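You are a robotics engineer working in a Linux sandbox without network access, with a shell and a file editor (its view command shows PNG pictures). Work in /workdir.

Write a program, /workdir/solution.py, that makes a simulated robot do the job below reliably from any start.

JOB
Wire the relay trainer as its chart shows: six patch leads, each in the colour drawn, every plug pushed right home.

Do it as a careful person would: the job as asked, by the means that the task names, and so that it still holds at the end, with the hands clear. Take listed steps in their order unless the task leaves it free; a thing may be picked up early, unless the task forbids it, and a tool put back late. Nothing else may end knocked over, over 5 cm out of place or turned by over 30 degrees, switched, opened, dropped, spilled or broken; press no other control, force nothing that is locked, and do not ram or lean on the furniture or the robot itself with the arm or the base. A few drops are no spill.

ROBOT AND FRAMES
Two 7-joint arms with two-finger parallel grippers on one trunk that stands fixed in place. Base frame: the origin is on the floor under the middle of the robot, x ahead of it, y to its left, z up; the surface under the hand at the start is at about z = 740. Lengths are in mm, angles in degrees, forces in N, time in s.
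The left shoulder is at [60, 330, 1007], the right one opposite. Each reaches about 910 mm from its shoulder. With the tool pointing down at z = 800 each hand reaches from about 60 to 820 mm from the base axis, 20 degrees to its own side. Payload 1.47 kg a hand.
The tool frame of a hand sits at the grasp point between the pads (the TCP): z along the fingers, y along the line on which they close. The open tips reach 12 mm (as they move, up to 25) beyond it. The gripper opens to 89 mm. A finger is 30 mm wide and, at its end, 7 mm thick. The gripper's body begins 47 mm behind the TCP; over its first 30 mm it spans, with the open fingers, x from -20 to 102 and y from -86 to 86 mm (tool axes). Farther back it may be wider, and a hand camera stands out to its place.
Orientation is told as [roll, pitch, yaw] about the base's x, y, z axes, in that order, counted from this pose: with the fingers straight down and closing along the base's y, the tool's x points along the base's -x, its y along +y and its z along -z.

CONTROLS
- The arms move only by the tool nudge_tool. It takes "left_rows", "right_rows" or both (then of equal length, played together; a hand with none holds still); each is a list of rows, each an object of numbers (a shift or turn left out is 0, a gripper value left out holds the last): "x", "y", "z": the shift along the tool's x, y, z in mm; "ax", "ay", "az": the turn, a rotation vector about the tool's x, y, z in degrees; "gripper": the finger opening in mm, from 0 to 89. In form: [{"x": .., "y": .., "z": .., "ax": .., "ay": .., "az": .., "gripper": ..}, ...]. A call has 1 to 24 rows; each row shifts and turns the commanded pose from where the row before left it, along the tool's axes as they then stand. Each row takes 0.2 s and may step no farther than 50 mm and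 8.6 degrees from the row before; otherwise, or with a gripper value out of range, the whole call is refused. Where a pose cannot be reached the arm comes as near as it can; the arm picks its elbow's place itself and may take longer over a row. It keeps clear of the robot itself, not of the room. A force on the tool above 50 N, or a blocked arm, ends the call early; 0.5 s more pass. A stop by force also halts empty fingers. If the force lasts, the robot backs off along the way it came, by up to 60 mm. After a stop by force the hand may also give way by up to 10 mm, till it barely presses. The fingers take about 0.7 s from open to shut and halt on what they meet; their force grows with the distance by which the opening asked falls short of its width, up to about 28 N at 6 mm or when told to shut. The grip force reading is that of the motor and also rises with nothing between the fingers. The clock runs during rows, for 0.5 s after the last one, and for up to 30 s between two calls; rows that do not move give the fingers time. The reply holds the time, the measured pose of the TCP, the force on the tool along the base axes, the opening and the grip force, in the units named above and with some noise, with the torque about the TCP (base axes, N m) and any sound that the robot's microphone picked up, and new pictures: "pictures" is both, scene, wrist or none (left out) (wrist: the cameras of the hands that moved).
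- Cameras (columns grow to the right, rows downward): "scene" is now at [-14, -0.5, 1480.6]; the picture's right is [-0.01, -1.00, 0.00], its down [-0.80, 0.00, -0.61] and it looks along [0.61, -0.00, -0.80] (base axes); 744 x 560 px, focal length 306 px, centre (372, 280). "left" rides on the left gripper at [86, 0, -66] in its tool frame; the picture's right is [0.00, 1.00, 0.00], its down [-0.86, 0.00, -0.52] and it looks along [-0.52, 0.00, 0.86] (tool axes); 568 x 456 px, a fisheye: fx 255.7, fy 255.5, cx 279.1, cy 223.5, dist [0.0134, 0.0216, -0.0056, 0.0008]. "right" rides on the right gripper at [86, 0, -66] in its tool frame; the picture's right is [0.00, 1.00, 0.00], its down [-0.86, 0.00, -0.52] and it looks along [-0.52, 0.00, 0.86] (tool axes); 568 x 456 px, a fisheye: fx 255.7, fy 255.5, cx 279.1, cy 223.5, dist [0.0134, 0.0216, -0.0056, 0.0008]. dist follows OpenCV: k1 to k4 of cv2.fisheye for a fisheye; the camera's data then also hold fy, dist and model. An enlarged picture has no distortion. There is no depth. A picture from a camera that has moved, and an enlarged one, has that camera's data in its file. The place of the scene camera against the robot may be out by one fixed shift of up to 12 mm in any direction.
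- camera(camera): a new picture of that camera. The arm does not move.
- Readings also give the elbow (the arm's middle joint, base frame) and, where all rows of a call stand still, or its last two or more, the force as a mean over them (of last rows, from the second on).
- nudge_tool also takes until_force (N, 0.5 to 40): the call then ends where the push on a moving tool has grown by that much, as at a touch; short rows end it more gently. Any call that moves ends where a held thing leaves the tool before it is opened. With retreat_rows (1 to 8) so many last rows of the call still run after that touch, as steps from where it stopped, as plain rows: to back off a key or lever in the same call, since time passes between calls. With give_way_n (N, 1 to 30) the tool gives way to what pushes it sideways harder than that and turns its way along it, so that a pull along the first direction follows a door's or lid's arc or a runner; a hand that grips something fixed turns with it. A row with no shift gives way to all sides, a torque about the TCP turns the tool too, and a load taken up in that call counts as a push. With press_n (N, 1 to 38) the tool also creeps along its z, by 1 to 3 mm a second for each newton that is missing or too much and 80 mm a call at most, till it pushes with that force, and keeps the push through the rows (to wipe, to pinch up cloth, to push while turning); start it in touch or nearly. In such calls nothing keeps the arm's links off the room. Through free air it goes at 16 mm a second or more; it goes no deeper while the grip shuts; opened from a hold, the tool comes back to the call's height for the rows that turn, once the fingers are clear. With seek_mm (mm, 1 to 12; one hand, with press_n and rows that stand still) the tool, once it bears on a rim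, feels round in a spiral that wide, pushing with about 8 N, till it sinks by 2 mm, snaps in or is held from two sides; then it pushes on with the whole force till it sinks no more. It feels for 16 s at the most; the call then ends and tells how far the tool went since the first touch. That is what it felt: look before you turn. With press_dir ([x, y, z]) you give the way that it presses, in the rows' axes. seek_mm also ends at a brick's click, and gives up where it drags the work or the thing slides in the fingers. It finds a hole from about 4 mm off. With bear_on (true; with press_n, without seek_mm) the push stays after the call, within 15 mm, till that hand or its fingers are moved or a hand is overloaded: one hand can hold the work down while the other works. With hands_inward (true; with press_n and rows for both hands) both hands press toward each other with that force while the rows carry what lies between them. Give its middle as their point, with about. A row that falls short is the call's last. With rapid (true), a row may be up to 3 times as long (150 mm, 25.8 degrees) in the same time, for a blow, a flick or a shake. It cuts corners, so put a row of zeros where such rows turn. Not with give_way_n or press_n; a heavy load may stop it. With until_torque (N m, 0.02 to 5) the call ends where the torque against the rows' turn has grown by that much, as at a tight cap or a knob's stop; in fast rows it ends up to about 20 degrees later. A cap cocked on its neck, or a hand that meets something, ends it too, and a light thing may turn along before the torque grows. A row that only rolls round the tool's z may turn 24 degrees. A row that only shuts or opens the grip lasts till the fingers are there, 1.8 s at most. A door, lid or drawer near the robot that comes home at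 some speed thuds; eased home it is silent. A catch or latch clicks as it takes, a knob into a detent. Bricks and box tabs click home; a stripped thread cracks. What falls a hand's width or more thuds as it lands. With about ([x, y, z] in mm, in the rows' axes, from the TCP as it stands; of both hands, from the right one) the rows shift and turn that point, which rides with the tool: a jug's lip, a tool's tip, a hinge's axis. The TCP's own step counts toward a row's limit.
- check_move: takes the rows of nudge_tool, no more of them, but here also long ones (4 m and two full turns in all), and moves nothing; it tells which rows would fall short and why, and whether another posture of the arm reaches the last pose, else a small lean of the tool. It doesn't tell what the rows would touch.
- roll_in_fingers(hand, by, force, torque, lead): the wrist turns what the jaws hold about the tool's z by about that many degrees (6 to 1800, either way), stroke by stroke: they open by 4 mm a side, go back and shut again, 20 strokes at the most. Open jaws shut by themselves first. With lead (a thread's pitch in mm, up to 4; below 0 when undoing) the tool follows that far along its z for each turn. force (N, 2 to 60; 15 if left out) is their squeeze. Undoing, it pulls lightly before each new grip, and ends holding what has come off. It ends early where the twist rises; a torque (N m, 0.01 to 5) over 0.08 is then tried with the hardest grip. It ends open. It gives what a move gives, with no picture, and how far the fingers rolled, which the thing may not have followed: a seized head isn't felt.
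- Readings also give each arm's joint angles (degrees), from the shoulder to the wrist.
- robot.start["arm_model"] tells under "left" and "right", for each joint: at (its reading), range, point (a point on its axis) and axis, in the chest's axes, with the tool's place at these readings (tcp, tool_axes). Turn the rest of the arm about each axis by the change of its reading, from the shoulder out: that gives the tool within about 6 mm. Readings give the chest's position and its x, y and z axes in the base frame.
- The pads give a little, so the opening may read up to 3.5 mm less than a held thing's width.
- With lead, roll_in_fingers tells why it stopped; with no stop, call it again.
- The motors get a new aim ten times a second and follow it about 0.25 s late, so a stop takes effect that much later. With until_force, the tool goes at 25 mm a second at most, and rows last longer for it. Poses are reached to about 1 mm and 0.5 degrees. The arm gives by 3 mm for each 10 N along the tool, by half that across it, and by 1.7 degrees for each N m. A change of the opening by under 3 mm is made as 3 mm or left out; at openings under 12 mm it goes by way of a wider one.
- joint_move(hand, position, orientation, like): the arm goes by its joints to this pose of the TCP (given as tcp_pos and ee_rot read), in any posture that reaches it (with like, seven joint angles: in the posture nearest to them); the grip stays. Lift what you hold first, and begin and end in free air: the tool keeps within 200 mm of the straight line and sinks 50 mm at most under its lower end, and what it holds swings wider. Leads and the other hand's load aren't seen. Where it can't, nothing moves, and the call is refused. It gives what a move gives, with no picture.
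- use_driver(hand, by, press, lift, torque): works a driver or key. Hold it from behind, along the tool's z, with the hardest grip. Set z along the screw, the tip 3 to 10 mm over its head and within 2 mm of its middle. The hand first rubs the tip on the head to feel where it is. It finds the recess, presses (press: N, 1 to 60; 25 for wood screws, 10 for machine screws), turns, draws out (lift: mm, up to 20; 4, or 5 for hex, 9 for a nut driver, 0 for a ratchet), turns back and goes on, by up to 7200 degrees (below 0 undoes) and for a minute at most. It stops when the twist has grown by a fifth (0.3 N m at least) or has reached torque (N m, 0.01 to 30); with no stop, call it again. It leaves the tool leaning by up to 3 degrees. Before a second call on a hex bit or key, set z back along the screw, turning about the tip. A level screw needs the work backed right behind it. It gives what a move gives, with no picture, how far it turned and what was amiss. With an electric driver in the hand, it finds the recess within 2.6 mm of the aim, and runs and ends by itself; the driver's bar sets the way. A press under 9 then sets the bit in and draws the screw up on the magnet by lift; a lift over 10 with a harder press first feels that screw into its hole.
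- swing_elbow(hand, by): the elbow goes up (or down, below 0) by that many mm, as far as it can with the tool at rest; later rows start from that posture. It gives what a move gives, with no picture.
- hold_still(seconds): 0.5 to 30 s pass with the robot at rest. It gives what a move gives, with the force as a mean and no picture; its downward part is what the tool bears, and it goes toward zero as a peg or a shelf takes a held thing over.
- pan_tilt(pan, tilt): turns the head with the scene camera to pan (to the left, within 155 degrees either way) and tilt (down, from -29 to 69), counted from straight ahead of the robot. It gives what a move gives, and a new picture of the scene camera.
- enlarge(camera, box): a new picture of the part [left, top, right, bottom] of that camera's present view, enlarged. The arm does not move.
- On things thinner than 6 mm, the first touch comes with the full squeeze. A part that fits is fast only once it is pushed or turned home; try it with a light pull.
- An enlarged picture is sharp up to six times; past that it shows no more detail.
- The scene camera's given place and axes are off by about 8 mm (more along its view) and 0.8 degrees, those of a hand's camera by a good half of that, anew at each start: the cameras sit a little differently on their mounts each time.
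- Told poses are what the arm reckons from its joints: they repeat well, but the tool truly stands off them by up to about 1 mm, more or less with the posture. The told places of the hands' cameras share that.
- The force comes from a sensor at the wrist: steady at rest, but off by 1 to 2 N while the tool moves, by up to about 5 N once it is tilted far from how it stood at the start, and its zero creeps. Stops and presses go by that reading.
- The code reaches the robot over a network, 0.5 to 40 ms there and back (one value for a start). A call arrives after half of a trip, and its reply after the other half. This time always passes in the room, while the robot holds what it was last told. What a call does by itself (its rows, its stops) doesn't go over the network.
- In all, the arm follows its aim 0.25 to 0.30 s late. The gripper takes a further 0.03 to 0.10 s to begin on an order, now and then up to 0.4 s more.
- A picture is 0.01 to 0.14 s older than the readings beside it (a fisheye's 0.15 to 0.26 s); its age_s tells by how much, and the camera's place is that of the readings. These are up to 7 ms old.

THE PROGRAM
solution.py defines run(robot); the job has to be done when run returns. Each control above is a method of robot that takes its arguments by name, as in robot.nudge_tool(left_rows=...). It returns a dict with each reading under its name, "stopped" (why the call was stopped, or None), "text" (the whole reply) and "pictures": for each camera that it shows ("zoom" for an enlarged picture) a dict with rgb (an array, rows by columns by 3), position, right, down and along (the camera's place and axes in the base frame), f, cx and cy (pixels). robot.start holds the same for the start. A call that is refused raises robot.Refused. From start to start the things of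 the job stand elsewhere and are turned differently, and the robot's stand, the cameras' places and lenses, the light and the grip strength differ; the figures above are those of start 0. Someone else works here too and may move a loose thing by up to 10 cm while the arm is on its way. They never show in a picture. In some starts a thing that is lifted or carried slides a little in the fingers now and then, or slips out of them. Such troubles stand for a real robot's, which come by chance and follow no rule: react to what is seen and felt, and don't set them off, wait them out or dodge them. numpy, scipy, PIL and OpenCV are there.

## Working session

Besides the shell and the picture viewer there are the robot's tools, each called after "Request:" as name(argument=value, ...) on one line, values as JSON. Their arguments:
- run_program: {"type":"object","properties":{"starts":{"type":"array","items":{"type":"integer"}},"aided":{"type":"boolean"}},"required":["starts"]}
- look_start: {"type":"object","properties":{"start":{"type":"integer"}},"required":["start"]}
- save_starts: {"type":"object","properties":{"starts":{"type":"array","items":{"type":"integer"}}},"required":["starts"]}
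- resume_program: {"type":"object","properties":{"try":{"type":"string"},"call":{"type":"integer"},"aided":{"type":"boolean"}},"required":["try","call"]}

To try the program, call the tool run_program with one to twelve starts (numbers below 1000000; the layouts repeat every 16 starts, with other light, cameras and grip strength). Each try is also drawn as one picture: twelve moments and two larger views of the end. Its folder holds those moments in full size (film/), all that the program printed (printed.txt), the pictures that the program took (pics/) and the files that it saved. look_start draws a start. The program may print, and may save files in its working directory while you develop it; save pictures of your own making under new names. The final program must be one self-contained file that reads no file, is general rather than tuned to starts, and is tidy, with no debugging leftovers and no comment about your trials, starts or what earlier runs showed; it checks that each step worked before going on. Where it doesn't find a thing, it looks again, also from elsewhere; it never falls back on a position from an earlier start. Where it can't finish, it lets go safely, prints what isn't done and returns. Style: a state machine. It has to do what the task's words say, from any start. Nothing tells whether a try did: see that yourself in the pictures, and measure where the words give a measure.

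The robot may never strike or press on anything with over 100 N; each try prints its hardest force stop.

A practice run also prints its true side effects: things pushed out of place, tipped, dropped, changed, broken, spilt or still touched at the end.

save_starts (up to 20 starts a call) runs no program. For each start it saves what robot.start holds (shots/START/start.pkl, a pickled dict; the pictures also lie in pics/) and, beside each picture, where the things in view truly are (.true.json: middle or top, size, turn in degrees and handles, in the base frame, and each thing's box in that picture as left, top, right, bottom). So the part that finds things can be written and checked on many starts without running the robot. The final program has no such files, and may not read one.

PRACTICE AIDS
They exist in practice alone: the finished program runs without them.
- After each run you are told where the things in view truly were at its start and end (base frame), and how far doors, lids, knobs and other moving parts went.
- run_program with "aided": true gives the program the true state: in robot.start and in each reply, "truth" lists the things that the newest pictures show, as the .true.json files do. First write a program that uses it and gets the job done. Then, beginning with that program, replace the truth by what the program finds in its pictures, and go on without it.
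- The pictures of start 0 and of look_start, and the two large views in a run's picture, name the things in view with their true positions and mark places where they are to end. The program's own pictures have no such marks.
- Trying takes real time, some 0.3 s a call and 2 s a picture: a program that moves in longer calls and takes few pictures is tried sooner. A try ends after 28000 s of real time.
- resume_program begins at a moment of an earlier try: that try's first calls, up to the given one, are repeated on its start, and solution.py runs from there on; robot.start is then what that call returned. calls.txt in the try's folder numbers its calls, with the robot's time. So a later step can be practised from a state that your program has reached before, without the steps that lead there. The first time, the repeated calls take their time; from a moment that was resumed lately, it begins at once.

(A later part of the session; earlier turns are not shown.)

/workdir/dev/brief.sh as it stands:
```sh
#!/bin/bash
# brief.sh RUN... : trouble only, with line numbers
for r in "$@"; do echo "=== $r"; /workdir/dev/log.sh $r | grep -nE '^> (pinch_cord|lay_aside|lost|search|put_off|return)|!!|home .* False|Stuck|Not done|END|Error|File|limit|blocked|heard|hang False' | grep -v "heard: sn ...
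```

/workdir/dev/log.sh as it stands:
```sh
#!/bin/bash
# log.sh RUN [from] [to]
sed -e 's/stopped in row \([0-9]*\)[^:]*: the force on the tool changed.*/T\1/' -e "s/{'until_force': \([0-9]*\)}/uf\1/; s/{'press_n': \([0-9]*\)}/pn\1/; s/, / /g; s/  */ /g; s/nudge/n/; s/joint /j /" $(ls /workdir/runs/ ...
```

Request:
run_program(starts=[72,74,8,10,2,3,0,7])

```text
start 72: the program ran to its end; ended at 229 s after 142 calls; force stops 0; side effects: none; picture: runs/026_start72/film.png
truly, at the start (base frame, mm): red patch lead middle [595.0, 397.0, 743.0]; red plug middle [516.0, 301.0, 746.0], turned -20.0 degrees; red plug middle [560.0, 279.0, 747.0], turned -171.0 degrees; red patch lead middle [672.0, -375.0, 743.0]; red plug middle [626.0, -260.0, 746.0], turned 159.0 degrees; red plug middle [673.0, -251.0, 746.0], turned 29.0 degrees; yellow patch lead middle [630.0, 387.0, 743.0]; yellow plug middle [603.0, 271.0, 746.0], turned 6.0 degrees; yellow plug middle [654.0, 262.0, 746.0], turned 2.0 degrees; yellow patch lead middle [751.0, -401.0, 743.0]; yellow plug middle [740.0, -278.0, 746.0], turned 153.0 degrees; yellow plug middle [787.0, -283.0, 746.0], turned 21.0 degrees; blue patch lead middle [744.0, 406.0, 743.0]; blue plug middle [727.0, 284.0, 746.0], turned 31.0 degrees; blue plug middle [774.0, 287.0, 746.0], turned 118.0 degrees; blue patch lead middle [545.0, -354.0, 743.0]
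truly, at the end (base frame, mm): red patch lead middle [595.0, 397.0, 743.0]; red plug middle [516.0, 301.0, 746.0], turned -20.0 degrees; red plug middle [560.0, 279.0, 747.0], turned -171.0 degrees; red patch lead middle [672.0, -375.0, 743.0]; red plug middle [626.0, -260.0, 746.0], turned 159.0 degrees; red plug middle [673.0, -251.0, 746.0], turned 29.0 degrees; yellow patch lead middle [630.0, 387.0, 743.0]; yellow plug middle [603.0, 271.0, 746.0], turned 6.0 degrees; yellow plug middle [654.0, 262.0, 746.0], turned 2.0 degrees; yellow patch lead middle [751.0, -401.0, 743.0]; yellow plug middle [740.0, -278.0, 746.0], turned 153.0 degrees; yellow plug middle [787.0, -283.0, 746.0], turned 21.0 degrees; blue patch lead middle [744.0, 406.0, 743.0]; blue plug middle [727.0, 284.0, 746.0], turned 31.0 degrees; blue plug middle [774.0, 287.0, 746.0], turned 118.0 degrees; blue patch lead middle [588.0, -11.0, 836.0]
home 2 setbacks 0 ['Traceback (most recent call last):']

start 74: the program ran to its end; ended at 414 s after 257 calls; force stops 0; side effects: none; picture: runs/026_start74/film.png
truly, at the start (base frame, mm): red patch lead middle [428.0, 263.0, 743.0]; red plug middle [413.0, 141.0, 746.0], turned 44.0 degrees; red plug middle [461.0, 144.0, 746.0], turned 39.0 degrees; red patch lead middle [652.0, -411.0, 743.0]; red plug middle [627.0, -290.0, 746.0], turned 145.0 degrees; red plug middle [675.0, -290.0, 746.0], turned 23.0 degrees; yellow patch lead middle [705.0, 318.0, 743.0]; yellow plug middle [631.0, 219.0, 746.0], turned 118.0 degrees; yellow plug middle [675.0, 199.0, 746.0], turned 74.0 degrees; yellow patch lead middle [787.0, -397.0, 743.0]; yellow plug middle [727.0, -290.0, 746.0], turned -177.0 degrees; yellow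 plug middle [773.0, -275.0, 746.0], turned 45.0 degrees; blue patch lead middle [804.0, 311.0, 743.0]; blue plug middle [766.0, 194.0, 746.0], turned 21.0 degrees; blue plug middle [814.0, 188.0, 746.0], turned 108.0 degrees; blue patch lead middle [472.0, -402.0, 743.0]
truly, at the end (base frame, mm): red patch lead middle [428.0, 263.0, 743.0]; red plug middle [413.0, 141.0, 746.0], turned 44.0 degrees; red plug middle [461.0, 144.0, 746.0], turned 39.0 degrees; red patch lead middle [652.0, -411.0, 743.0]; red plug middle [627.0, -290.0, 746.0], turned 145.0 degrees; red plug middle [675.0, -290.0, 746.0], turned 23.0 degrees; yellow patch lead middle [705.0, 318.0, 743.0]; yellow plug middle [631.0, 219.0, 746.0], turned 118.0 degrees; yellow plug middle [675.0, 199.0, 746.0], turned 74.0 degrees; yellow patch lead middle [616.0, -121.0, 824.0]; yellow plug middle [596.0, -201.0, 799.0], turned 46.0 degrees; yellow plug middle [538.0, -144.0, 799.0], turned -10.0 degrees; blue patch lead middle [804.0, 311.0, 743.0]; blue plug middle [766.0, 194.0, 746.0], turned 21.0 degrees; blue plug middle [814.0, 188.0, 746.0], turned 108.0 degrees; blue patch lead middle [598.0, -75.0, 838.0]
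home 4 setbacks 2 ['Traceback (most recent call last):']

start 8: the program ran to its end; ended at 226 s after 143 calls; force stops 0; side effects: none; picture: runs/026_start8/film.png
truly, at the start (base frame, mm): red patch lead middle [595.0, 397.0, 743.0]; red plug middle [516.0, 301.0, 746.0], turned -20.0 degrees; red plug middle [560.0, 279.0, 747.0], turned -171.0 degrees; red patch lead middle [672.0, -375.0, 743.0]; red plug middle [626.0, -260.0, 746.0], turned 159.0 degrees; red plug middle [673.0, -251.0, 746.0], turned 29.0 degrees; yellow patch lead middle [630.0, 387.0, 743.0]; yellow plug middle [603.0, 271.0, 746.0], turned 6.0 degrees; yellow plug middle [654.0, 262.0, 746.0], turned 2.0 degrees; yellow patch lead middle [751.0, -401.0, 743.0]; yellow plug middle [740.0, -278.0, 746.0], turned 153.0 degrees; yellow plug middle [787.0, -283.0, 746.0], turned 21.0 degrees; blue patch lead middle [744.0, 407.0, 743.0]; blue plug middle [726.0, 285.0, 746.0], turned 31.0 degrees; blue plug middle [774.0, 287.0, 746.0], turned 118.0 degrees; blue patch lead middle [545.0, -354.0, 743.0]
truly, at the end (base frame, mm): red patch lead middle [595.0, 397.0, 743.0]; red plug middle [516.0, 301.0, 746.0], turned -20.0 degrees; red plug middle [560.0, 279.0, 747.0], turned -171.0 degrees; red patch lead middle [672.0, -375.0, 743.0]; red plug middle [626.0, -260.0, 746.0], turned 159.0 degrees; red plug middle [673.0, -251.0, 746.0], turned 29.0 degrees; yellow patch lead middle [630.0, 387.0, 743.0]; yellow plug middle [603.0, 271.0, 746.0], turned 6.0 degrees; yellow plug middle [654.0, 262.0, 746.0], turned 2.0 degrees; yellow patch lead middle [751.0, -401.0, 743.0]; yellow plug middle [740.0, -278.0, 746.0], turned 153.0 degrees; yellow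 plug middle [787.0, -283.0, 746.0], turned 21.0 degrees; blue patch lead middle [744.0, 407.0, 743.0]; blue plug middle [726.0, 285.0, 746.0], turned 31.0 degrees; blue plug middle [774.0, 287.0, 746.0], turned 118.0 degrees; blue patch lead middle [588.0, -11.0, 835.0]
home 2 setbacks 0 ['Traceback (most recent call last):']

start 10: the program ran to its end; ended at 360 s after 218 calls; force stops 0; side effects: none; picture: runs/026_start10/film.png
truly, at the start (base frame, mm): red patch lead middle [428.0, 263.0, 743.0]; red plug middle [413.0, 141.0, 746.0], turned 44.0 degrees; red plug middle [461.0, 144.0, 746.0], turned 39.0 degrees; red patch lead middle [652.0, -411.0, 743.0]; red plug middle [627.0, -290.0, 746.0], turned 145.0 degrees; red plug middle [675.0, -290.0, 746.0], turned 23.0 degrees; yellow patch lead middle [705.0, 318.0, 743.0]; yellow plug middle [631.0, 219.0, 746.0], turned 118.0 degrees; yellow plug middle [675.0, 199.0, 746.0], turned 74.0 degrees; yellow patch lead middle [787.0, -397.0, 743.0]; yellow plug middle [727.0, -290.0, 746.0], turned -177.0 degrees; yellow plug middle [773.0, -275.0, 746.0], turned 45.0 degrees; blue patch lead middle [804.0, 311.0, 743.0]; blue plug middle [766.0, 194.0, 746.0], turned 21.0 degrees; blue plug middle [814.0, 188.0, 746.0], turned 108.0 degrees; blue patch lead middle [472.0, -402.0, 743.0]
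truly, at the end (base frame, mm): red patch lead middle [428.0, 263.0, 743.0]; red plug middle [413.0, 141.0, 746.0], turned 44.0 degrees; red plug middle [461.0, 144.0, 746.0], turned 39.0 degrees; red patch lead middle [652.0, -411.0, 743.0]; red plug middle [627.0, -290.0, 746.0], turned 145.0 degrees; red plug middle [675.0, -290.0, 746.0], turned 23.0 degrees; yellow patch lead middle [705.0, 318.0, 743.0]; yellow plug middle [631.0, 219.0, 746.0], turned 118.0 degrees; yellow plug middle [675.0, 199.0, 746.0], turned 74.0 degrees; yellow patch lead middle [618.0, -126.0, 822.0]; yellow plug middle [596.0, -201.0, 799.0], turned 6.0 degrees; yellow plug middle [538.0, -144.0, 799.0], turned 0.0 degrees; blue patch lead middle [804.0, 311.0, 743.0]; blue plug middle [766.0, 194.0, 746.0], turned 21.0 degrees; blue plug middle [814.0, 188.0, 746.0], turned 108.0 degrees; blue patch lead middle [538.0, -85.0, 819.0]
home 4 setbacks 0 ['Traceback (most recent call last):']

start 2: the program ran to its end; ended at 218 s after 137 calls; force stops 0; side effects: none; picture: runs/026_start2/film.png
truly, at the start (base frame, mm): red patch lead middle [455.0, 220.0, 743.0]; red plug middle [450.0, 97.0, 746.0], turned 48.0 degrees; red plug middle [498.0, 105.0, 746.0], turned 44.0 degrees; red patch lead middle [635.0, -444.0, 743.0]; red plug middle [630.0, -321.0, 746.0], turned 139.0 degrees; red plug middle [678.0, -328.0, 746.0], turned 10.0 degrees; yellow patch lead middle [654.0, 303.0, 744.0]; yellow plug middle [612.0, 185.0, 746.0], turned 172.0 degrees; yellow plug middle [661.0, 181.0, 746.0], turned -4.0 degrees; yellow patch lead middle [708.0, -462.0, 743.0]; yellow plug middle [718.0, -339.0, 746.0], turned 143.0 degrees; yellow plug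 middle [764.0, -352.0, 746.0], turned 12.0 degrees; blue patch lead middle [723.0, 322.0, 744.0]; blue plug middle [707.0, 200.0, 746.0], turned 177.0 degrees; blue plug middle [756.0, 203.0, 746.0], turned 5.0 degrees; blue patch lead middle [502.0, -475.0, 743.0]
truly, at the end (base frame, mm): red patch lead middle [455.0, 220.0, 743.0]; red plug middle [450.0, 97.0, 746.0], turned 48.0 degrees; red plug middle [498.0, 105.0, 746.0], turned 44.0 degrees; red patch lead middle [635.0, -444.0, 743.0]; red plug middle [630.0, -321.0, 746.0], turned 139.0 degrees; red plug middle [678.0, -328.0, 746.0], turned 10.0 degrees; yellow patch lead middle [654.0, 303.0, 744.0]; yellow plug middle [612.0, 185.0, 746.0], turned 172.0 degrees; yellow plug middle [661.0, 181.0, 746.0], turned -4.0 degrees; yellow patch lead middle [708.0, -462.0, 743.0]; yellow plug middle [718.0, -339.0, 746.0], turned 143.0 degrees; yellow plug middle [764.0, -352.0, 746.0], turned 12.0 degrees; blue patch lead middle [723.0, 322.0, 744.0]; blue plug middle [707.0, 200.0, 746.0], turned 177.0 degrees; blue plug middle [756.0, 203.0, 746.0], turned 5.0 degrees; blue patch lead middle [636.0, -111.0, 841.0]
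home 2 setbacks 0 ['Traceback (most recent call last):']

start 3: the program ran to its end; ended at 808 s after 521 calls; force stops 0; side effects: none; picture: runs/026_start3/film.png
truly, at the start (base frame, mm): red patch lead middle [445.0, 242.0, 743.0]; red plug middle [410.0, 123.0, 746.0], turned 34.0 degrees; red plug middle [458.0, 119.0, 746.0], turned 30.0 degrees; red patch lead middle [679.0, -369.0, 743.0]; red plug middle [623.0, -259.0, 746.0], turned 46.0 degrees; red plug middle [669.0, -247.0, 746.0], turned 45.0 degrees; yellow patch lead middle [684.0, 385.0, 743.0]; yellow plug middle [643.0, 269.0, 746.0], turned 134.0 degrees; yellow plug middle [690.0, 262.0, 746.0], turned 91.0 degrees; yellow patch lead middle [743.0, -360.0, 744.0]; yellow plug middle [735.0, -253.0, 747.0], turned 166.0 degrees; yellow plug middle [776.0, -231.0, 747.0], turned 167.0 degrees; blue patch lead middle [787.0, 403.0, 743.0]; blue plug middle [771.0, 281.0, 746.0], turned 32.0 degrees; blue plug middle [819.0, 284.0, 746.0], turned 118.0 degrees; blue patch lead middle [562.0, -335.0, 743.0]
truly, at the end (base frame, mm): red patch lead middle [445.0, 242.0, 743.0]; red plug middle [410.0, 123.0, 746.0], turned 34.0 degrees; red plug middle [458.0, 119.0, 746.0], turned 30.0 degrees; red patch lead middle [679.0, -369.0, 743.0]; red plug middle [623.0, -259.0, 746.0], turned 52.0 degrees; red plug middle [669.0, -247.0, 746.0], turned 77.0 degrees; yellow patch lead middle [684.0, 385.0, 743.0]; yellow plug middle [643.0, 269.0, 746.0], turned 134.0 degrees; yellow plug middle [690.0, 262.0, 746.0], turned 91.0 degrees; yellow patch lead middle [558.0, -82.0, 798.0]; yellow plug middle [451.0, -174.0, 752.0], turned -164.0 degrees; yellow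 plug middle [607.0, -144.0, 799.0], turned 12.0 degrees; blue patch lead middle [787.0, 403.0, 743.0]; blue plug middle [771.0, 281.0, 746.0], turned 32.0 degrees; blue plug middle [819.0, 284.0, 746.0], turned 118.0 degrees; blue patch lead middle [590.0, -23.0, 835.0]
home 3 setbacks 28 ['Stuck: a blue plug cannot be taken well.', 'Stuck: a yellow plug cannot be taken well.', 'Stuck: a yellow plug does not lie still.', 'Traceback (most recent call last):']

start 0: the program ran to its end; ended at 316 s after 198 calls; force stops 0; side effects: none; picture: runs/026_start0/film.png
truly, at the start (base frame, mm): red patch lead middle [422.0, 284.0, 743.0]; red plug middle [436.0, 162.0, 746.0], turned 57.0 degrees; red plug middle [482.0, 176.0, 746.0], turned 52.0 degrees; red patch lead middle [643.0, -383.0, 743.0]; red plug middle [640.0, -260.0, 746.0], turned 134.0 degrees; red plug middle [688.0, -268.0, 746.0], turned 12.0 degrees; yellow patch lead middle [629.0, 383.0, 743.0]; yellow plug middle [599.0, 263.0, 746.0], turned 140.0 degrees; yellow plug middle [647.0, 261.0, 746.0], turned 96.0 degrees; yellow patch lead middle [791.0, -301.0, 743.0]; yellow plug middle [811.0, -180.0, 746.0], turned 144.0 degrees; yellow plug middle [856.0, -197.0, 746.0], turned 7.0 degrees; blue patch lead middle [754.0, 401.0, 743.0]; blue plug middle [722.0, 282.0, 746.0], turned 25.0 degrees; blue plug middle [770.0, 279.0, 746.0], turned 111.0 degrees; blue patch lead middle [471.0, -330.0, 743.0]
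truly, at the end (base frame, mm): red patch lead middle [422.0, 284.0, 743.0]; red plug middle [436.0, 162.0, 746.0], turned 57.0 degrees; red plug middle [482.0, 176.0, 746.0], turned 52.0 degrees; red patch lead middle [643.0, -383.0, 743.0]; red plug middle [640.0, -260.0, 746.0], turned 134.0 degrees; red plug middle [688.0, -268.0, 746.0], turned 12.0 degrees; yellow patch lead middle [629.0, 383.0, 743.0]; yellow plug middle [599.0, 263.0, 746.0], turned 140.0 degrees; yellow plug middle [647.0, 261.0, 746.0], turned 96.0 degrees; yellow patch lead middle [589.0, -23.0, 800.0]; yellow plug middle [632.0, -126.0, 799.0], turned 11.0 degrees; yellow plug middle [418.0, 26.0, 750.0], turned -8.0 degrees; blue patch lead middle [754.0, 401.0, 743.0]; blue plug middle [722.0, 282.0, 746.0], turned 25.0 degrees; blue plug middle [770.0, 279.0, 746.0], turned 111.0 degrees; blue patch lead middle [621.0, -1.0, 838.0]
home 3 setbacks 2 ['Traceback (most recent call last):']

start 7: the program ran to its end; ended at 365 s after 227 calls; force stops 0; side effects: none; picture: runs/026_start7/film.png
truly, at the start (base frame, mm): red patch lead middle [529.0, 407.0, 743.0]; red plug middle [503.0, 286.0, 746.0], turned 39.0 degrees; red plug middle [551.0, 286.0, 746.0], turned 34.0 degrees; red patch lead middle [675.0, -392.0, 743.0]; red plug middle [632.0, -275.0, 746.0], turned 22.0 degrees; red plug middle [672.0, -271.0, 746.0], turned 15.0 degrees; yellow patch lead middle [684.0, 398.0, 743.0]; yellow plug middle [643.0, 282.0, 746.0], turned 108.0 degrees; yellow plug middle [690.0, 275.0, 746.0], turned 152.0 degrees; yellow patch lead middle [757.0, -372.0, 743.0]; yellow plug middle [729.0, -254.0, 746.0], turned 178.0 degrees; yellow plug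 middle [776.0, -249.0, 746.0], turned 170.0 degrees; blue patch lead middle [767.0, 391.0, 743.0]; blue plug middle [785.0, 269.0, 746.0], turned 166.0 degrees; blue plug middle [830.0, 287.0, 746.0], turned 152.0 degrees; blue patch lead middle [528.0, -392.0, 743.0]
truly, at the end (base frame, mm): red patch lead middle [529.0, 407.0, 743.0]; red plug middle [503.0, 286.0, 746.0], turned 39.0 degrees; red plug middle [551.0, 286.0, 746.0], turned 34.0 degrees; red patch lead middle [675.0, -392.0, 743.0]; red plug middle [632.0, -275.0, 746.0], turned 22.0 degrees; red plug middle [672.0, -271.0, 746.0], turned 15.0 degrees; yellow patch lead middle [684.0, 398.0, 743.0]; yellow plug middle [643.0, 282.0, 746.0], turned 108.0 degrees; yellow plug middle [690.0, 275.0, 746.0], turned 152.0 degrees; yellow patch lead middle [626.0, -62.0, 823.0]; yellow plug middle [626.0, -140.0, 799.0], turned 20.0 degrees; yellow plug middle [555.0, -102.0, 799.0], turned 16.0 degrees; blue patch lead middle [767.0, 391.0, 743.0]; blue plug middle [785.0, 269.0, 746.0], turned 166.0 degrees; blue plug middle [830.0, 287.0, 746.0], turned 152.0 degrees; blue patch lead middle [537.0, -45.0, 819.0]
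home 4 setbacks 0 ['Traceback (most recent call last):']
```

```bash
cd /workdir/dev; for s in 72 74 8 10 2 3 0 7; do echo == $s; ./log.sh 026_start$s | sed -n '/X seat/,$p' | grep -E 'OUT|RETRY|observer|uf6|uf8' ; done; ./brief.sh 026_start0 026_start74; ./log.sh 026_start0 | grep -E '^>|!!|hang|landing|Style' | sed -n 5,50p
```

```text
== 72
observer True
 #132 n l t228 [439.2 124.5 906.7] F[-0.2 -0.4 0.2] w24.0 uf6 
OUT True
== 74
observer True
 #247 n l t413 [457.9 67.3 906.5] F[0.0 -0.1 -0.3] w24.0 uf6 
OUT True
== 8
observer True
 #133 n l t225 [441.0 121.8 909.9] F[1.7 1.7 1.3] w24.1 uf6 
OUT True
== 10
observer True
 #208 n l t359 [457.8 67.2 905.8] F[0.4 0.2 0.5] w23.9 uf6 
OUT True
== 2
observer True
 #127 n l t217 [490.7 29.0 906.2] F[-0.4 -0.2 0.8] w24.1 uf6 
OUT True
== 3
observer True
 #511 n l t807 [434.1 105.6 907.5] F[0.2 1.1 1.1] w23.9 uf6 
OUT True
== 0
observer True
 #188 n l t315 [464.6 126.7 907.3] F[0.2 1.1 0.8] w24.2 uf6 
OUT True
== 7
observer True
 #206 n l t353 [494.4 95.4 845.7] F[0.7 0.7 -0.9] w24.1 uf6 T3
OUT False
 #208 n l t356 [502.5 96.7 844.6] F[-0.4 0.5 -1.2] w24.1 uf8 
 #211 n l t364 [419.7 78.5 908.3] F[0.8 0.2 0.5] w24.1 uf6 
RETRY 24 0 0 True
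=== 026_start0
132: !! setback 0 a blue plug cannot be picked up
142: !! setback 1 a blue plug cannot be picked up
186: File "solution.py" line 2165 in run
189: File "solution.py" line 1449 in run
191: File "solution.py" line 2232 in _seat
192: raise SystemError('end')
193:SystemError: end
195:END calls 189 sim 316.2 real 456
=== 026_start74
52: !! setback 0 the plug or the trainer does not keep its place
66: #81 n r t133 [579.9 -211.2 834.9] F[-0.1 0.8 -0.2] w12.9 d-10.6 pn9 stopped in row 3 (right hand): the arm was block
69: #84 n r t138 [578.1 -212.6 834.6] F[0.2 1.2 -0.1] w12.9 d-10.2 pn9 stopped in row 4 (right hand): the arm was blocke
79: #94 n r t150 [580.8 -214.2 823.2] F[0.3 1.2 0.1] w12.9 d1.1 uf3 stopped in row 5 (right hand): the arm was blocked (
80: #95 n r t151 [580.8 -214.5 824.5] F[0.2 1.1 0.2] w12.9 d-0.2 pn9 stopped in row 3 (right hand): the arm was blocked 
86: !! setback 1 the bore of socket X1 cannot be found
101: #114 n r t177 [581.2 -213.7 813.3] F[-3.5 -2.1 0.0] w12.9 d11.1 pn15 stopped in row 5 (right hand): the arm was blo
252: File "solution.py" line 2165 in run
255: File "solution.py" line 1449 in run
257: File "solution.py" line 2232 in _seat
258: raise SystemError('end')
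259:SystemError: end
261:END calls 248 sim 413.8 real 601
> choose 
> reach_plug ('yellow' 'X1' 'mid[ 810.7 -179.4 746.5] az70 el0')
 Style(lean=20 roll=0 skew=-15 flip=False) depth 6.5 over 0
> pinch_plug ('yellow' 'X1' 'mid[ 810.8 -178.2 746.5] az70 el-0')
> hoist 
 hang True [ 633.6 -272.7 1184.4] X1 [-6. 12. 13. 72. -2. 82. -5.]
 hang True [ 403.6 -259.8 1184.4] X1 [ -5. -34. 10. 116. 8. 83. -8.]
 hang True [ 335.8 -21.8 1184.7] X1 [ 12. -25. 26. 106. 14. 82. -15.]
 landing mid[393.5 3.5 746.5] az152 el0
> carry 
> aim 
> start_plug 
> seat_plug 
> choose 
> reach_plug ('blue' '-2' 'mid[ 468.6 -206.5 746.5] az80 el0')
 Style(lean=20 roll=0 skew=0 flip=False) depth 6.5 over 0
> pinch_plug ('blue' '-2' 'mid[ 469.3 -206. 746.5] az77 el-0')
> hoist 
 hang True [ 395.6 -233.1 1184.9] X2 [ 28. -32. -5. 114. -9. 85. 27.]
 hang True [ 405.8 54.7 1183.4] X2 [41. -2. 9. 88. -4. 79. 14.]
 landing mid[462.2 57.8 746.5] az121 el0
> carry 
> aim 
> start_plug 
> seat_plug 
> choose 
> find_plug ('blue' '-2' 'mid[462.2 57.8 746.5] az121 el0')
> reach_plug ('blue' '-2' 'mid[487.6 83.1 746.5] az149 el0')
 Style(lean=20 roll=0 skew=30 flip=False) depth 6.5 over 0
> pinch_plug ('blue' '-2' 'mid[487.6 83.1 746.5] az149 el0')
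 !! setback 0 a blue plug cannot be picked up
> find_plug ('blue' '-2' 'mid[487.6 83.1 746.5] az149 el0')
> reach_plug ('blue' '-2' 'mid[485. 84.6 746.5] az147 el-0')
 Style(lean=20 roll=0 skew=30 flip=False) depth 6.5 over 0
> pinch_plug ('blue' '-2' 'mid[485. 84.6 746.5] az147 el-0')
 !! setback 1 a blue plug cannot be picked up
> find_plug ('blue' '-2' 'mid[485. 84.6 746.5] az147 el-0')
> reach_plug ('blue' '-2' 'mid[481.8 82.6 746.5] az133 el-0')
 Style(lean=20 roll=-6 skew=0 flip=False) depth 4.6 over 0
> pinch_plug ('blue' '-2' 'mid[481.8 82.6 746.5] az133 el-0')
> carry 
> aim 
> start_plug 
> X seat
```

```bash
cd /workdir/dev; ./log.sh 026_start3 | grep -nE '^>|!!|hang|landing|Style|measure|Stuck' | sed -n 5,110p | cut -c1-110
```

```text
27:> choose 
28:> reach_plug ('yellow' 'X1' 'mid[ 777.3 -231.5 746. ] az78 el-0')
30: Style(lean=26 roll=0 skew=0 flip=False) depth 6.5 over 0
31:> pinch_plug ('yellow' 'X1' 'mid[ 776.9 -230. 746. ] az79 el-0')
33: measure_lying_plug mid[ 776.7 -230.8 746. ] az78 el0 share 0.99
38:> hoist 
41: hang True [ 614.6 -252.9 1183.8] X1 [ 10. 10. 3. 73. -10. 85. 39.]
43: hang True [ 381.4 -278.8 1184.2] X1 [ 13. -37. -3. 118. -1. 85. -2.]
45: hang True [ 324.5 -52.1 1184.7] X1 [ 29. -28. 11. 111. 9. 82. -14.]
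47: landing mid[381.7 -25.8 746. ] az153 el0
48:> carry 
51:> aim 
52: measure_held_plug mid[-4.6 0.9 28.3] az180 el24 share 0.86
54:> start_plug 
61:> seat_plug 
75:> choose 
76:> reach_plug ('blue' '-2' 'mid[ 466.9 -256.8 746. ] az129 el0')
79: Style(lean=20 roll=0 skew=0 flip=False) depth 6.5 over 0
80:> pinch_plug ('blue' '-2' 'mid[ 466.5 -256.1 746. ] az130 el-0')
82: measure_lying_plug mid[ 466.5 -256.4 746. ] az129 el-0 share 0.98
87:> hoist 
89: hang True [ 434. -281.4 1185.5] X2 [ 4. -28. 4. 112. -1. 81. 10.]
91: hang True [ 382.8 -265.1 1183.8] X2 [ 5. -37. 6. 118. 0. 84. 12.]
93: hang True [ 377.6 28.7 1184.6] X2 [ 20. -10. 26. 95. 2. 79. 9.]
95: landing mid[432.5 34.2 746. ] az123 el0
96:> carry 
100:> aim 
101: measure_held_plug mid[-5.5 0.7 26.7] az-180 el19 share 0.90
103:> start_plug 
110:> seat_plug 
124:> choose 
125:> find_plug ('blue' '-2' 'mid[432.5 34.2 746. ] az123 el0')
127:> reach_plug ('blue' '-2' 'mid[472. 58.1 746. ] az164 el0')
130: Style(lean=0 roll=0 skew=20 flip=False) depth 6.5 over 0
131:> pinch_plug ('blue' '-2' 'mid[472. 58.1 746. ] az164 el0')
133: measure_lying_plug mid[463.9 55.2 755.2] az151 el-30 share 0.45
135: !! setback 0 a blue plug cannot be picked up
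136:> find_plug ('blue' '-2' 'mid[472. 58.1 746. ] az164 el0')
138:> reach_plug ('blue' '-2' 'mid[466.5 59.6 746. ] az162 el-0')
140: Style(lean=0 roll=0 skew=20 flip=False) depth 6.5 over 0
141:> pinch_plug ('blue' '-2' 'mid[466.5 59.6 746. ] az162 el-0')
143: measure_lying_plug mid[464.5 55.5 755.3] az153 el-30 share 0.46
145: !! setback 1 a blue plug cannot be picked up
146:> find_plug ('blue' '-2' 'mid[466.5 59.6 746. ] az162 el-0')
148:> reach_plug ('blue' '-2' 'mid[462.7 57.4 746. ] az148 el-0')
150: Style(lean=-24 roll=0 skew=0 flip=False) depth 6.5 over 0
151:> pinch_plug ('blue' '-2' 'mid[463.9 59. 746. ] az158 el-0')
153: measure_lying_plug mid[466.3 56.9 757.4] az156 el-40 share 0.84
158:> lay_aside ('blue' '-2' 'mid[466.3 56.9 757.4] az156 el-40')
167: !! setback 2 a blue plug cannot be taken well
168:> find_plug ('blue' '-2' 'mid[385.8 26.8 746. ] az150 el0')
170:> reach_plug ('blue' '-2' 'mid[389.8 23.3 746. ] az147 el-0')
172: Style(lean=20 roll=0 skew=0 flip=False) depth 6.5 over 0
173:> pinch_plug ('blue' '-2' 'mid[383.1 27.8 746. ] az152 el-0')
175: measure_lying_plug mid[386.6 24.7 750.1] az151 el-18 share 1.04
179: !! setback 3 a blue plug cannot be picked up
180:> find_plug ('blue' '-2' 'mid[386.6 24.7 750.1] az151 el-18')
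182:> reach_plug ('blue' '-2' 'mid[390.4 25.6 746. ] az158 el0')
184: Style(lean=20 roll=0 skew=0 flip=False) depth 6.5 over 0
185:> pinch_plug ('blue' '-2' 'mid[382.8 27.1 746. ] az152 el-0')
187: measure_lying_plug mid[386.9 25. 750. ] az151 el-18 share 1.04
191: !! setback 4 a blue plug cannot be picked up
192:> find_plug ('blue' '-2' 'mid[386.9 25. 750. ] az151 el-18')
194:> reach_plug ('blue' '-2' 'mid[386.5 26.4 746. ] az154 el-0')
196: Style(lean=20 roll=0 skew=0 flip=False) depth 6.5 over 0
197:> pinch_plug ('blue' '-2' 'mid[383. 27.2 746. ] az149 el-0')
199: measure_lying_plug mid[386.6 25.2 750. ] az151 el-18 share 1.03
203: !! setback 5 a blue plug cannot be picked up
204:> find_plug ('blue' '-2' 'mid[386.6 25.2 750. ] az151 el-18')
206:> reach_plug ('blue' '-2' 'mid[387.8 22.8 746. ] az143 el-0')
207: Style(lean=20 roll=0 skew=0 flip=False) depth 6.5 over 0
208:> pinch_cord ('blue' '-2' 'mid[387.8 22.8 746. ] az143 el-0')
213: !! setback 6 a blue plug cannot be got at
220: Style(lean=0 roll=0 skew=0 flip=False) depth 6.5 over 53
221:> lay_aside ('blue' '-2' 'mid[387.8 22.8 746. ] az143 el-0')
227: !! setback 7 a blue plug cannot be taken well
228:Stuck: a blue plug cannot be taken well.
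229:> put_off 
230:> choose 
231:> find_plug ('yellow' '14' 'mid[381.7 -25.8 746. ] az153 el0')
233: !! setback 0 a yellow plug is not to be found
234:> search_plug 
236:> find_plug ('yellow' '14' 'mid[ 381.2 -226.2 746. ] az-145 el0')
238:> reach_plug ('yellow' '14' 'mid[ 381. -225.6 746. ] az-145 el-0')
239: Style(lean=0 roll=0 skew=0 flip=False) depth 6.5 over 53
240:> pinch_cord ('yellow' '14' 'mid[ 381. -225.6 746. ] az-145 el-0')
245: !! setback 1 a yellow plug cannot be got at
252: Style(lean=0 roll=0 skew=0 flip=False) depth 6.5 over 68
253:> lay_aside ('yellow' '14' 'mid[ 381. -225.6 746. ] az-145 el-0')
259: !! setback 2 a yellow plug cannot be taken well
260:> find_plug ('yellow' '14' 'mid[ 371.7 -275.5 746. ] az-150 el0')
262:> reach_plug ('yellow' '14' 'mid[ 378. -281. 746.] az-141 el0')
264: Style(lean=20 roll=0 skew=0 flip=False) depth 6.5 over 0
265:> pinch_plug ('yellow' '14' 'mid[ 377.3 -281.7 746. ] az-142 el-0')
267: measure_lying_plug mid[ 377.9 -282.2 746. ] az-142 el-0 share 0.84
271: !! setback 3 a yellow plug cannot be picked up
272:> find_plug ('yellow' '14' 'mid[ 377.9 -282.2 746. ] az-142 el-0')
274:> reach_plug ('yellow' '14' 'mid[ 379.1 -279.4 746. ] az-140 el0')
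276: Style(lean=20 roll=0 skew=0 flip=False) depth 6.5 over 0
277:> pinch_plug ('yellow' '14' 'mid[ 378.6 -280.5 746. ] az-142 el-0')
279: measure_lying_plug mid[ 378.6 -281.3 745.9] az-141 el-1 share 1.00
283: !! setback 4 a yellow plug cannot be picked up
284:> find_plug ('yellow' '14' 'mid[ 378.6 -281.3 745.9] az-141 el-1')
286:> reach_plug ('yellow' '14' 'mid[ 378.6 -279.7 746. ] az-140 el-0')
288: Style(lean=20 roll=0 skew=0 flip=False) depth 6.5 over 0
289:> pinch_plug ('yellow' '14' 'mid[ 378.6 -280.2 746. ] az-141 el-0')
```

```bash
cd /workdir; ls dev dev/src; wc -l dev/src/*; cat dev/build.sh; cat dev/debug.py; cat dev/x2.py
```

```text
dev:
base.py
brief.sh
build.sh
cal0.pkl
cal_exp.py
cam.py
crop.py
dbg.py
debug.py
drop.py
e1.py
e10.py
e11.py
e12.py
e13.py
e14.py
e15.py
e16.py
e17.py
e18.py
e19.py
e2.py
e20.py
e21.py
e22.py
e23.py
e24.py
e25.py
e26.py
e27.py
e28.py
e29.py
e3.py
e30.py
e31.py
e32.py
e33.py
e34.py
e35.py
e36.py
e37.py
e38.py
e39.py
e4.py
e40.py
e41.py
e42.py
e43.py
e44.py
e45.py
e46.py
e47.py
e5.py
e6.py
e7.py
e8.py
e9.py
ed.py
edge.py
exp_head.py
fake.py
gains.pkl
kin.py
last.sh
lib.py
lim.py
log.sh
m1.py
m10.py
m11.py
m2.py
m3.py
m4.py
m5.py
m6.py
m7.py
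m8.py
m9.py
mkres.py
mont.py
p0.pkl
pecks.py
poses.py
res.py
sol_015.py
src
src_014
src_015
src_018
src_020
src_022
src_023
src_023b
t1.py
t2.py
t3.py
t4.py
t5.py
t6.py
u1.py
u2.py
u3.py
u4.py
u5.py
x1.py
x2.py

dev/src:
0_head.py
1_view.py
2_plugs.py
3_chart.py
4_arm.py
5_hand.py
6_plan.py
7_job.py
   173 dev/src/0_head.py
   221 dev/src/1_view.py
   306 dev/src/2_plugs.py
    78 dev/src/3_chart.py
   173 dev/src/4_arm.py
   116 dev/src/5_hand.py
   346 dev/src/6_plan.py
   673 dev/src/7_job.py
  2086 total
#!/bin/bash
# build.sh [debug-file] -> solution.py ; dev/lib.py is the importable copy
cd /workdir/dev
cat src/[0-9]_*.py > lib.py
if [ -n "$1" ]; then cat lib.py "$@" > ../solution.py; else cp lib.py ../solution.py; fi
python3 -m py_compile ../solution.py && wc -l lib.py


# ======================= development recorder (not part of the final program)
import pickle as _pk, time as _tm, functools as _ft, traceback as _tb, warnings as _w
_w.filterwarnings('ignore')
np.set_printoptions(precision=1, suppress=True, linewidth=200)
class _Rec:
    def __init__(s, r):
        s.r = r; s.start = r.start; s.Refused = r.Refused; s.n = 0; s.job = None; s.state = ''; s.truth = None; s.t = 0
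    def __getattr__(s, name):
        def f(**k):
            s.n += 1
            try: rep = getattr(s.r, name)(**k)
            except s.r.Refused as e:
                print(f'   #{s.n} {name} REFUSED {str(e)[:200]} {np.array(k.get("position",0))} {np.array(k.get("like",0))}'); raise
            s.t = rep.get('time_s', s.t)
            h = k.get('hand') or ('left' if 'left_rows' in k else 'right' if 'right_rows' in k else None)
            if h:
                opt = {a: b for a, b in k.items() if a in ('until_force', 'press_n')}
                heard = [l for l in rep['text'].split('\n') if l.startswith('heard')]
                q = np.round(rep[h + '_joint angles']).astype(int).tolist() if name == 'joint_move' else ''
                dq = int(np.abs(np.array(k['like']) - rep[h + '_joint angles']).max()) if 'like' in k else ''
                print(f"   #{s.n} {name[:5]} {h[0]} t{s.t:.0f} {rep[h+'_tcp_pos']} F{rep[h+'_force']} w{rep[h+'_gripper_width']} {'d%.1f' % (s.job.target[2] - s.job.held.out(Frame(np.array(rep[h+'_tcp_pos']), s.job.hand.pose.axes)).tip[2]) if s.state == 'start_plug' and s.job.held else ''} {opt or ''} {q} {dq} {heard or ''} {(rep['stopped'] or '')[:130]}")
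            if rep.get('pictures'):
                s.truth = rep.get('truth')
                j = s.job; b = j.bench
                snap = dict(state=s.state, call=name, args=k, reply=rep, poses={h.side: (h.pose.origin, h.pose.axes) for h in j.hands}, errors={h.side: h.error for h in j.hands}, scene_error=j.scene_error, gains={'scene': j.scene_gains, **{h.side: h.gains for h in j.hands}},
                            panel=b.panel and (b.panel.origin, b.panel.axes), chart=b.chart and (b.chart.origin, b.chart.axes),
                            plugs=[(p.colour, p.rod.tip, p.rod.axis, p.socket) for p in b.plugs],
                            plug=b.plugs.index(j.plug) if j.plug in b.plugs else None, socket=j.socket,
                            held=j.held and (j.held.tip, j.held.axis), hand=j.hand and j.hand.side)
                _pk.dump(snap, open(f'p{s.n:03d}_{s.state}.pkl', 'wb'))
            return rep
        return f
def _say(rod): return f'mid{rod.at(29.5)} az{azimuth_of(rod.axis):.0f} el{elevation_of(rod.axis):.0f}'
def _wrap(name):
    orig = getattr(Job, name)
    @_ft.wraps(orig)
    def g(self):
        R = self.robot; R.state = name; c0 = _tm.process_time()
        print(f'> {name}', (self.plug.colour, self.socket, _say(self.plug.rod)) if self.plug and name in ('find_plug', 'reach_plug', 'pinch_cord', 'pinch_plug', 'lay_aside') else '')
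        nxt = orig(self)
        if name == 'hoist': print('   landing', _say(self.plug.mate.rod))
        if name == 'seat_plug': print('   home', self.socket, self.plug.home, 'bias', self.hand.bias)
        if name == 'calibrate': print('  err', [h.error.round(2).tolist() for h in self.hands], self.bench.panel.origin, self.bench.panel.yaw)
        if name == 'read_chart': print('  ', self.wiring, self.scene_error, self.bench.chart.origin, self.bench.chart.yaw)
        if name == 'find_leads': print('  ', '; '.join(p.colour[0] + _say(p.rod) for p in self.bench.plugs))
        if name in ('reach_plug', 'pinch_cord') and self.pinch: print('  ', self.pinch.style, f'depth {self.pinch.depth:.1f} over {self.pinch.overhang:.0f}')
        if self.held and name in ('aim',): print('   held', self.held.tip, self.held.axis.round(3).tolist(), 'now', _say(self.held.out(self.hand.pose)), 'target', self.target)
        if R.truth and self.plug and name in ('find_plug', 'reach_plug', 'pinch_plug', 'aim'):
            ref = self.held.out(self.hand.pose).at(29.5) if self.held and name == 'aim' else self.plug.rod.at(29.5)
            T = R.truth['things'] if isinstance(R.truth, dict) else R.truth
            T = [t for t in T if t['name'] == self.plug.colour + ' plug']
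            if T:
                t = min(T, key=lambda t: distance(t['centre'], ref)); print('   truth', t['centre'], t.get('tilt'), 'est-truth', ref - t['centre'])
        if _tm.process_time() - c0 > 4: print(f'   cpu {_tm.process_time() - c0:.0f}')
        return nxt
    setattr(Job, name, g)
for _n, _f in list(vars(Job).items()):
    if callable(_f) and _f.__code__.co_argcount == 1 and _n not in ('run', 'holding', 'scene_plugs', 'depth', 'open_tasks', 'sinks', 'push_home', 'set_down', 'not_home', 'let_go', 'clear_socket'): _wrap(_n)
_sb = Job.setback
def _setback(self, what):
    print('  !! setback', self.setbacks, what); _sb(self, what)
Job.setback = _setback
Job.ROUNDS = 2
def _spy(name):
    orig = globals()[name]
    def g(*a, **k):
        r = orig(*a, **k); print(f'   {name} {_say(r[0])} share {r[1]:.2f}'); return r
    globals()[name] = g
_msp = measure_standing_plug
def measure_standing_plug(view, colour, rod):
    r = _msp(view, colour, rod); print('   standing', colour, rod.tip, np.round(r, 2).tolist()); return r
_spy('measure_lying_plug'); _spy('measure_held_plug')
def run(robot):
    import contextlib as _cl
    R = _Rec(robot); R.job = Job(R); t = _tm.time()
    with open('log.txt', 'w', buffering=1) as fh, _cl.redirect_stdout(fh):
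        try: R.job.run()
        except Exception: print(_tb.format_exc())
        print('END calls', R.n, 'sim', R.t, 'real', round(_tm.time() - t))
    L = open('log.txt').read().split('\n')
    print('home', sum(p.home for p in R.job.bench.plugs), 'setbacks', sum('!! setback' in l for l in L), [l[:60] for l in L if l.startswith(('Not done', 'Trace', 'Stuck'))])
_goto = Job.go_to
def _go_to(self, hand, *poses, **k):
    r = _goto(self, hand, *poses, **k)
    if self.robot.state == 'hoist':
        print('   hang', r, hand.pose.origin, self.socket, hand.joints.round())
    return r
Job.go_to = _go_to

_ot=Job.open_tasks
def _tasks(j):
    want={'X2','-2'}|({'14','X1'} if int(j.bench.panel.origin[0]*10)%2 else set())
    return [t for t in _ot(j) if set(t[2])<=want]
Job.open_tasks=_tasks
_ho=Job.hover_over
def _hover(j,ways):
    if j.plug.colour=='blue' and j.plug.mate.socket:
        return _ho(j,lambda h: ways(h) if h.side=='left' else []) or _ho(j,ways)
    return _ho(j,ways)
Job.hover_over=_hover
_la=Bench.landings
Bench.landings=lambda b,h,p,s,hd,last:[(c+(50 if s=='-2' else 0)+(abs(azimuth_of(r.axis)%360-b.panel.yaw-120)/5 if s=='X2' else 0),r) for c,r in _la(b,h,p,s,hd,last)]
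def _shots(j, tag):
    R=j.robot; r=j.hands[1]
    if not hasattr(j,'_obs'):
        j._obs=True; at=j.hand.pose.origin; poses=[]
        for eye in ([-30,-300,130],[-80,-320,150],[30,-320,170],[-30,-380,200]):
            eye=at+eye; d=unit(at-eye)
            for tilt in 17,5,30:
                pose=Frame(np.zeros(3),tool_axes(azimuth_of(d),90+elevation_of(d)+tilt)); pose.origin=eye-pose.axes@HAND_CAMERA; poses.append(pose)
        print('observer', j.go_to(r,*poses))
    j.hands[0].settle()
    for cam in 'left','right':
        p=R.r.camera(camera=cam)['pictures'][cam]
        if cam=='left': cv2.imwrite(f'x_{tag}_{cam}.png',p['rgb'][...,::-1])
        else:
            v=View(p,r.pose.axes,np.zeros(6),np.ones(3))
            z=R.r.enlarge(camera=cam,box=v.box_round(j.hands[0].pose.out(box_points((-60,60),(-70,70),(-70,40),40))))['pictures']['zoom']; cv2.imwrite(f'x_{tag}_zoom.png',z['rgb'][...,::-1])
_sp=Job.seat_plug
def _seat(self):
    if self.socket!='-2' or self.hand.side!='left': return _sp(self)
    hand, plug = self.hand, self.plug
    print('> X seat')
    plug.socket, plug.rod = self.socket, self.bench.seated(self.socket)
    tip = self.held.out(hand.pose).tip; self.held = None
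    pose = plumb_pose(PUSHING_HOLD, self.heading, tip + 7 * UP)
    hand.grip(24, wait=1); hand.glide(pose, step=12); hand.glide(pose)
    hand.grip(0, wait=1); plug.home = self.push_home()
    _shots(self,'0')
    hand.grip(24, wait=2)
    _shots(self,'1')
    start=hand.pose
    ok=hand.glide(*way_out(start), step=15, until_force=6)
    print('OUT',ok)
    _shots(self,'2')
    if not ok:
        for k,(op,dz,dy) in enumerate([(24,0,0),(40,0,0),(14,0,0),(24,0,-6),(60,10,0)]):
            hand.glide(start.shifted(10*UP),step=15,until_force=8); hand.grip(op,wait=2)
            _shots(self,f'r{k}a')
            ok=hand.glide(start.shifted(dz*UP+dy*start.axes[:,1]),*way_out(start)[1:], step=15, until_force=6)
            print('RETRY',op,dz,dy,ok)
            _shots(self,f'r{k}b')
            if ok: break
    raise SystemError('end')
Job.seat_plug=_seat
```

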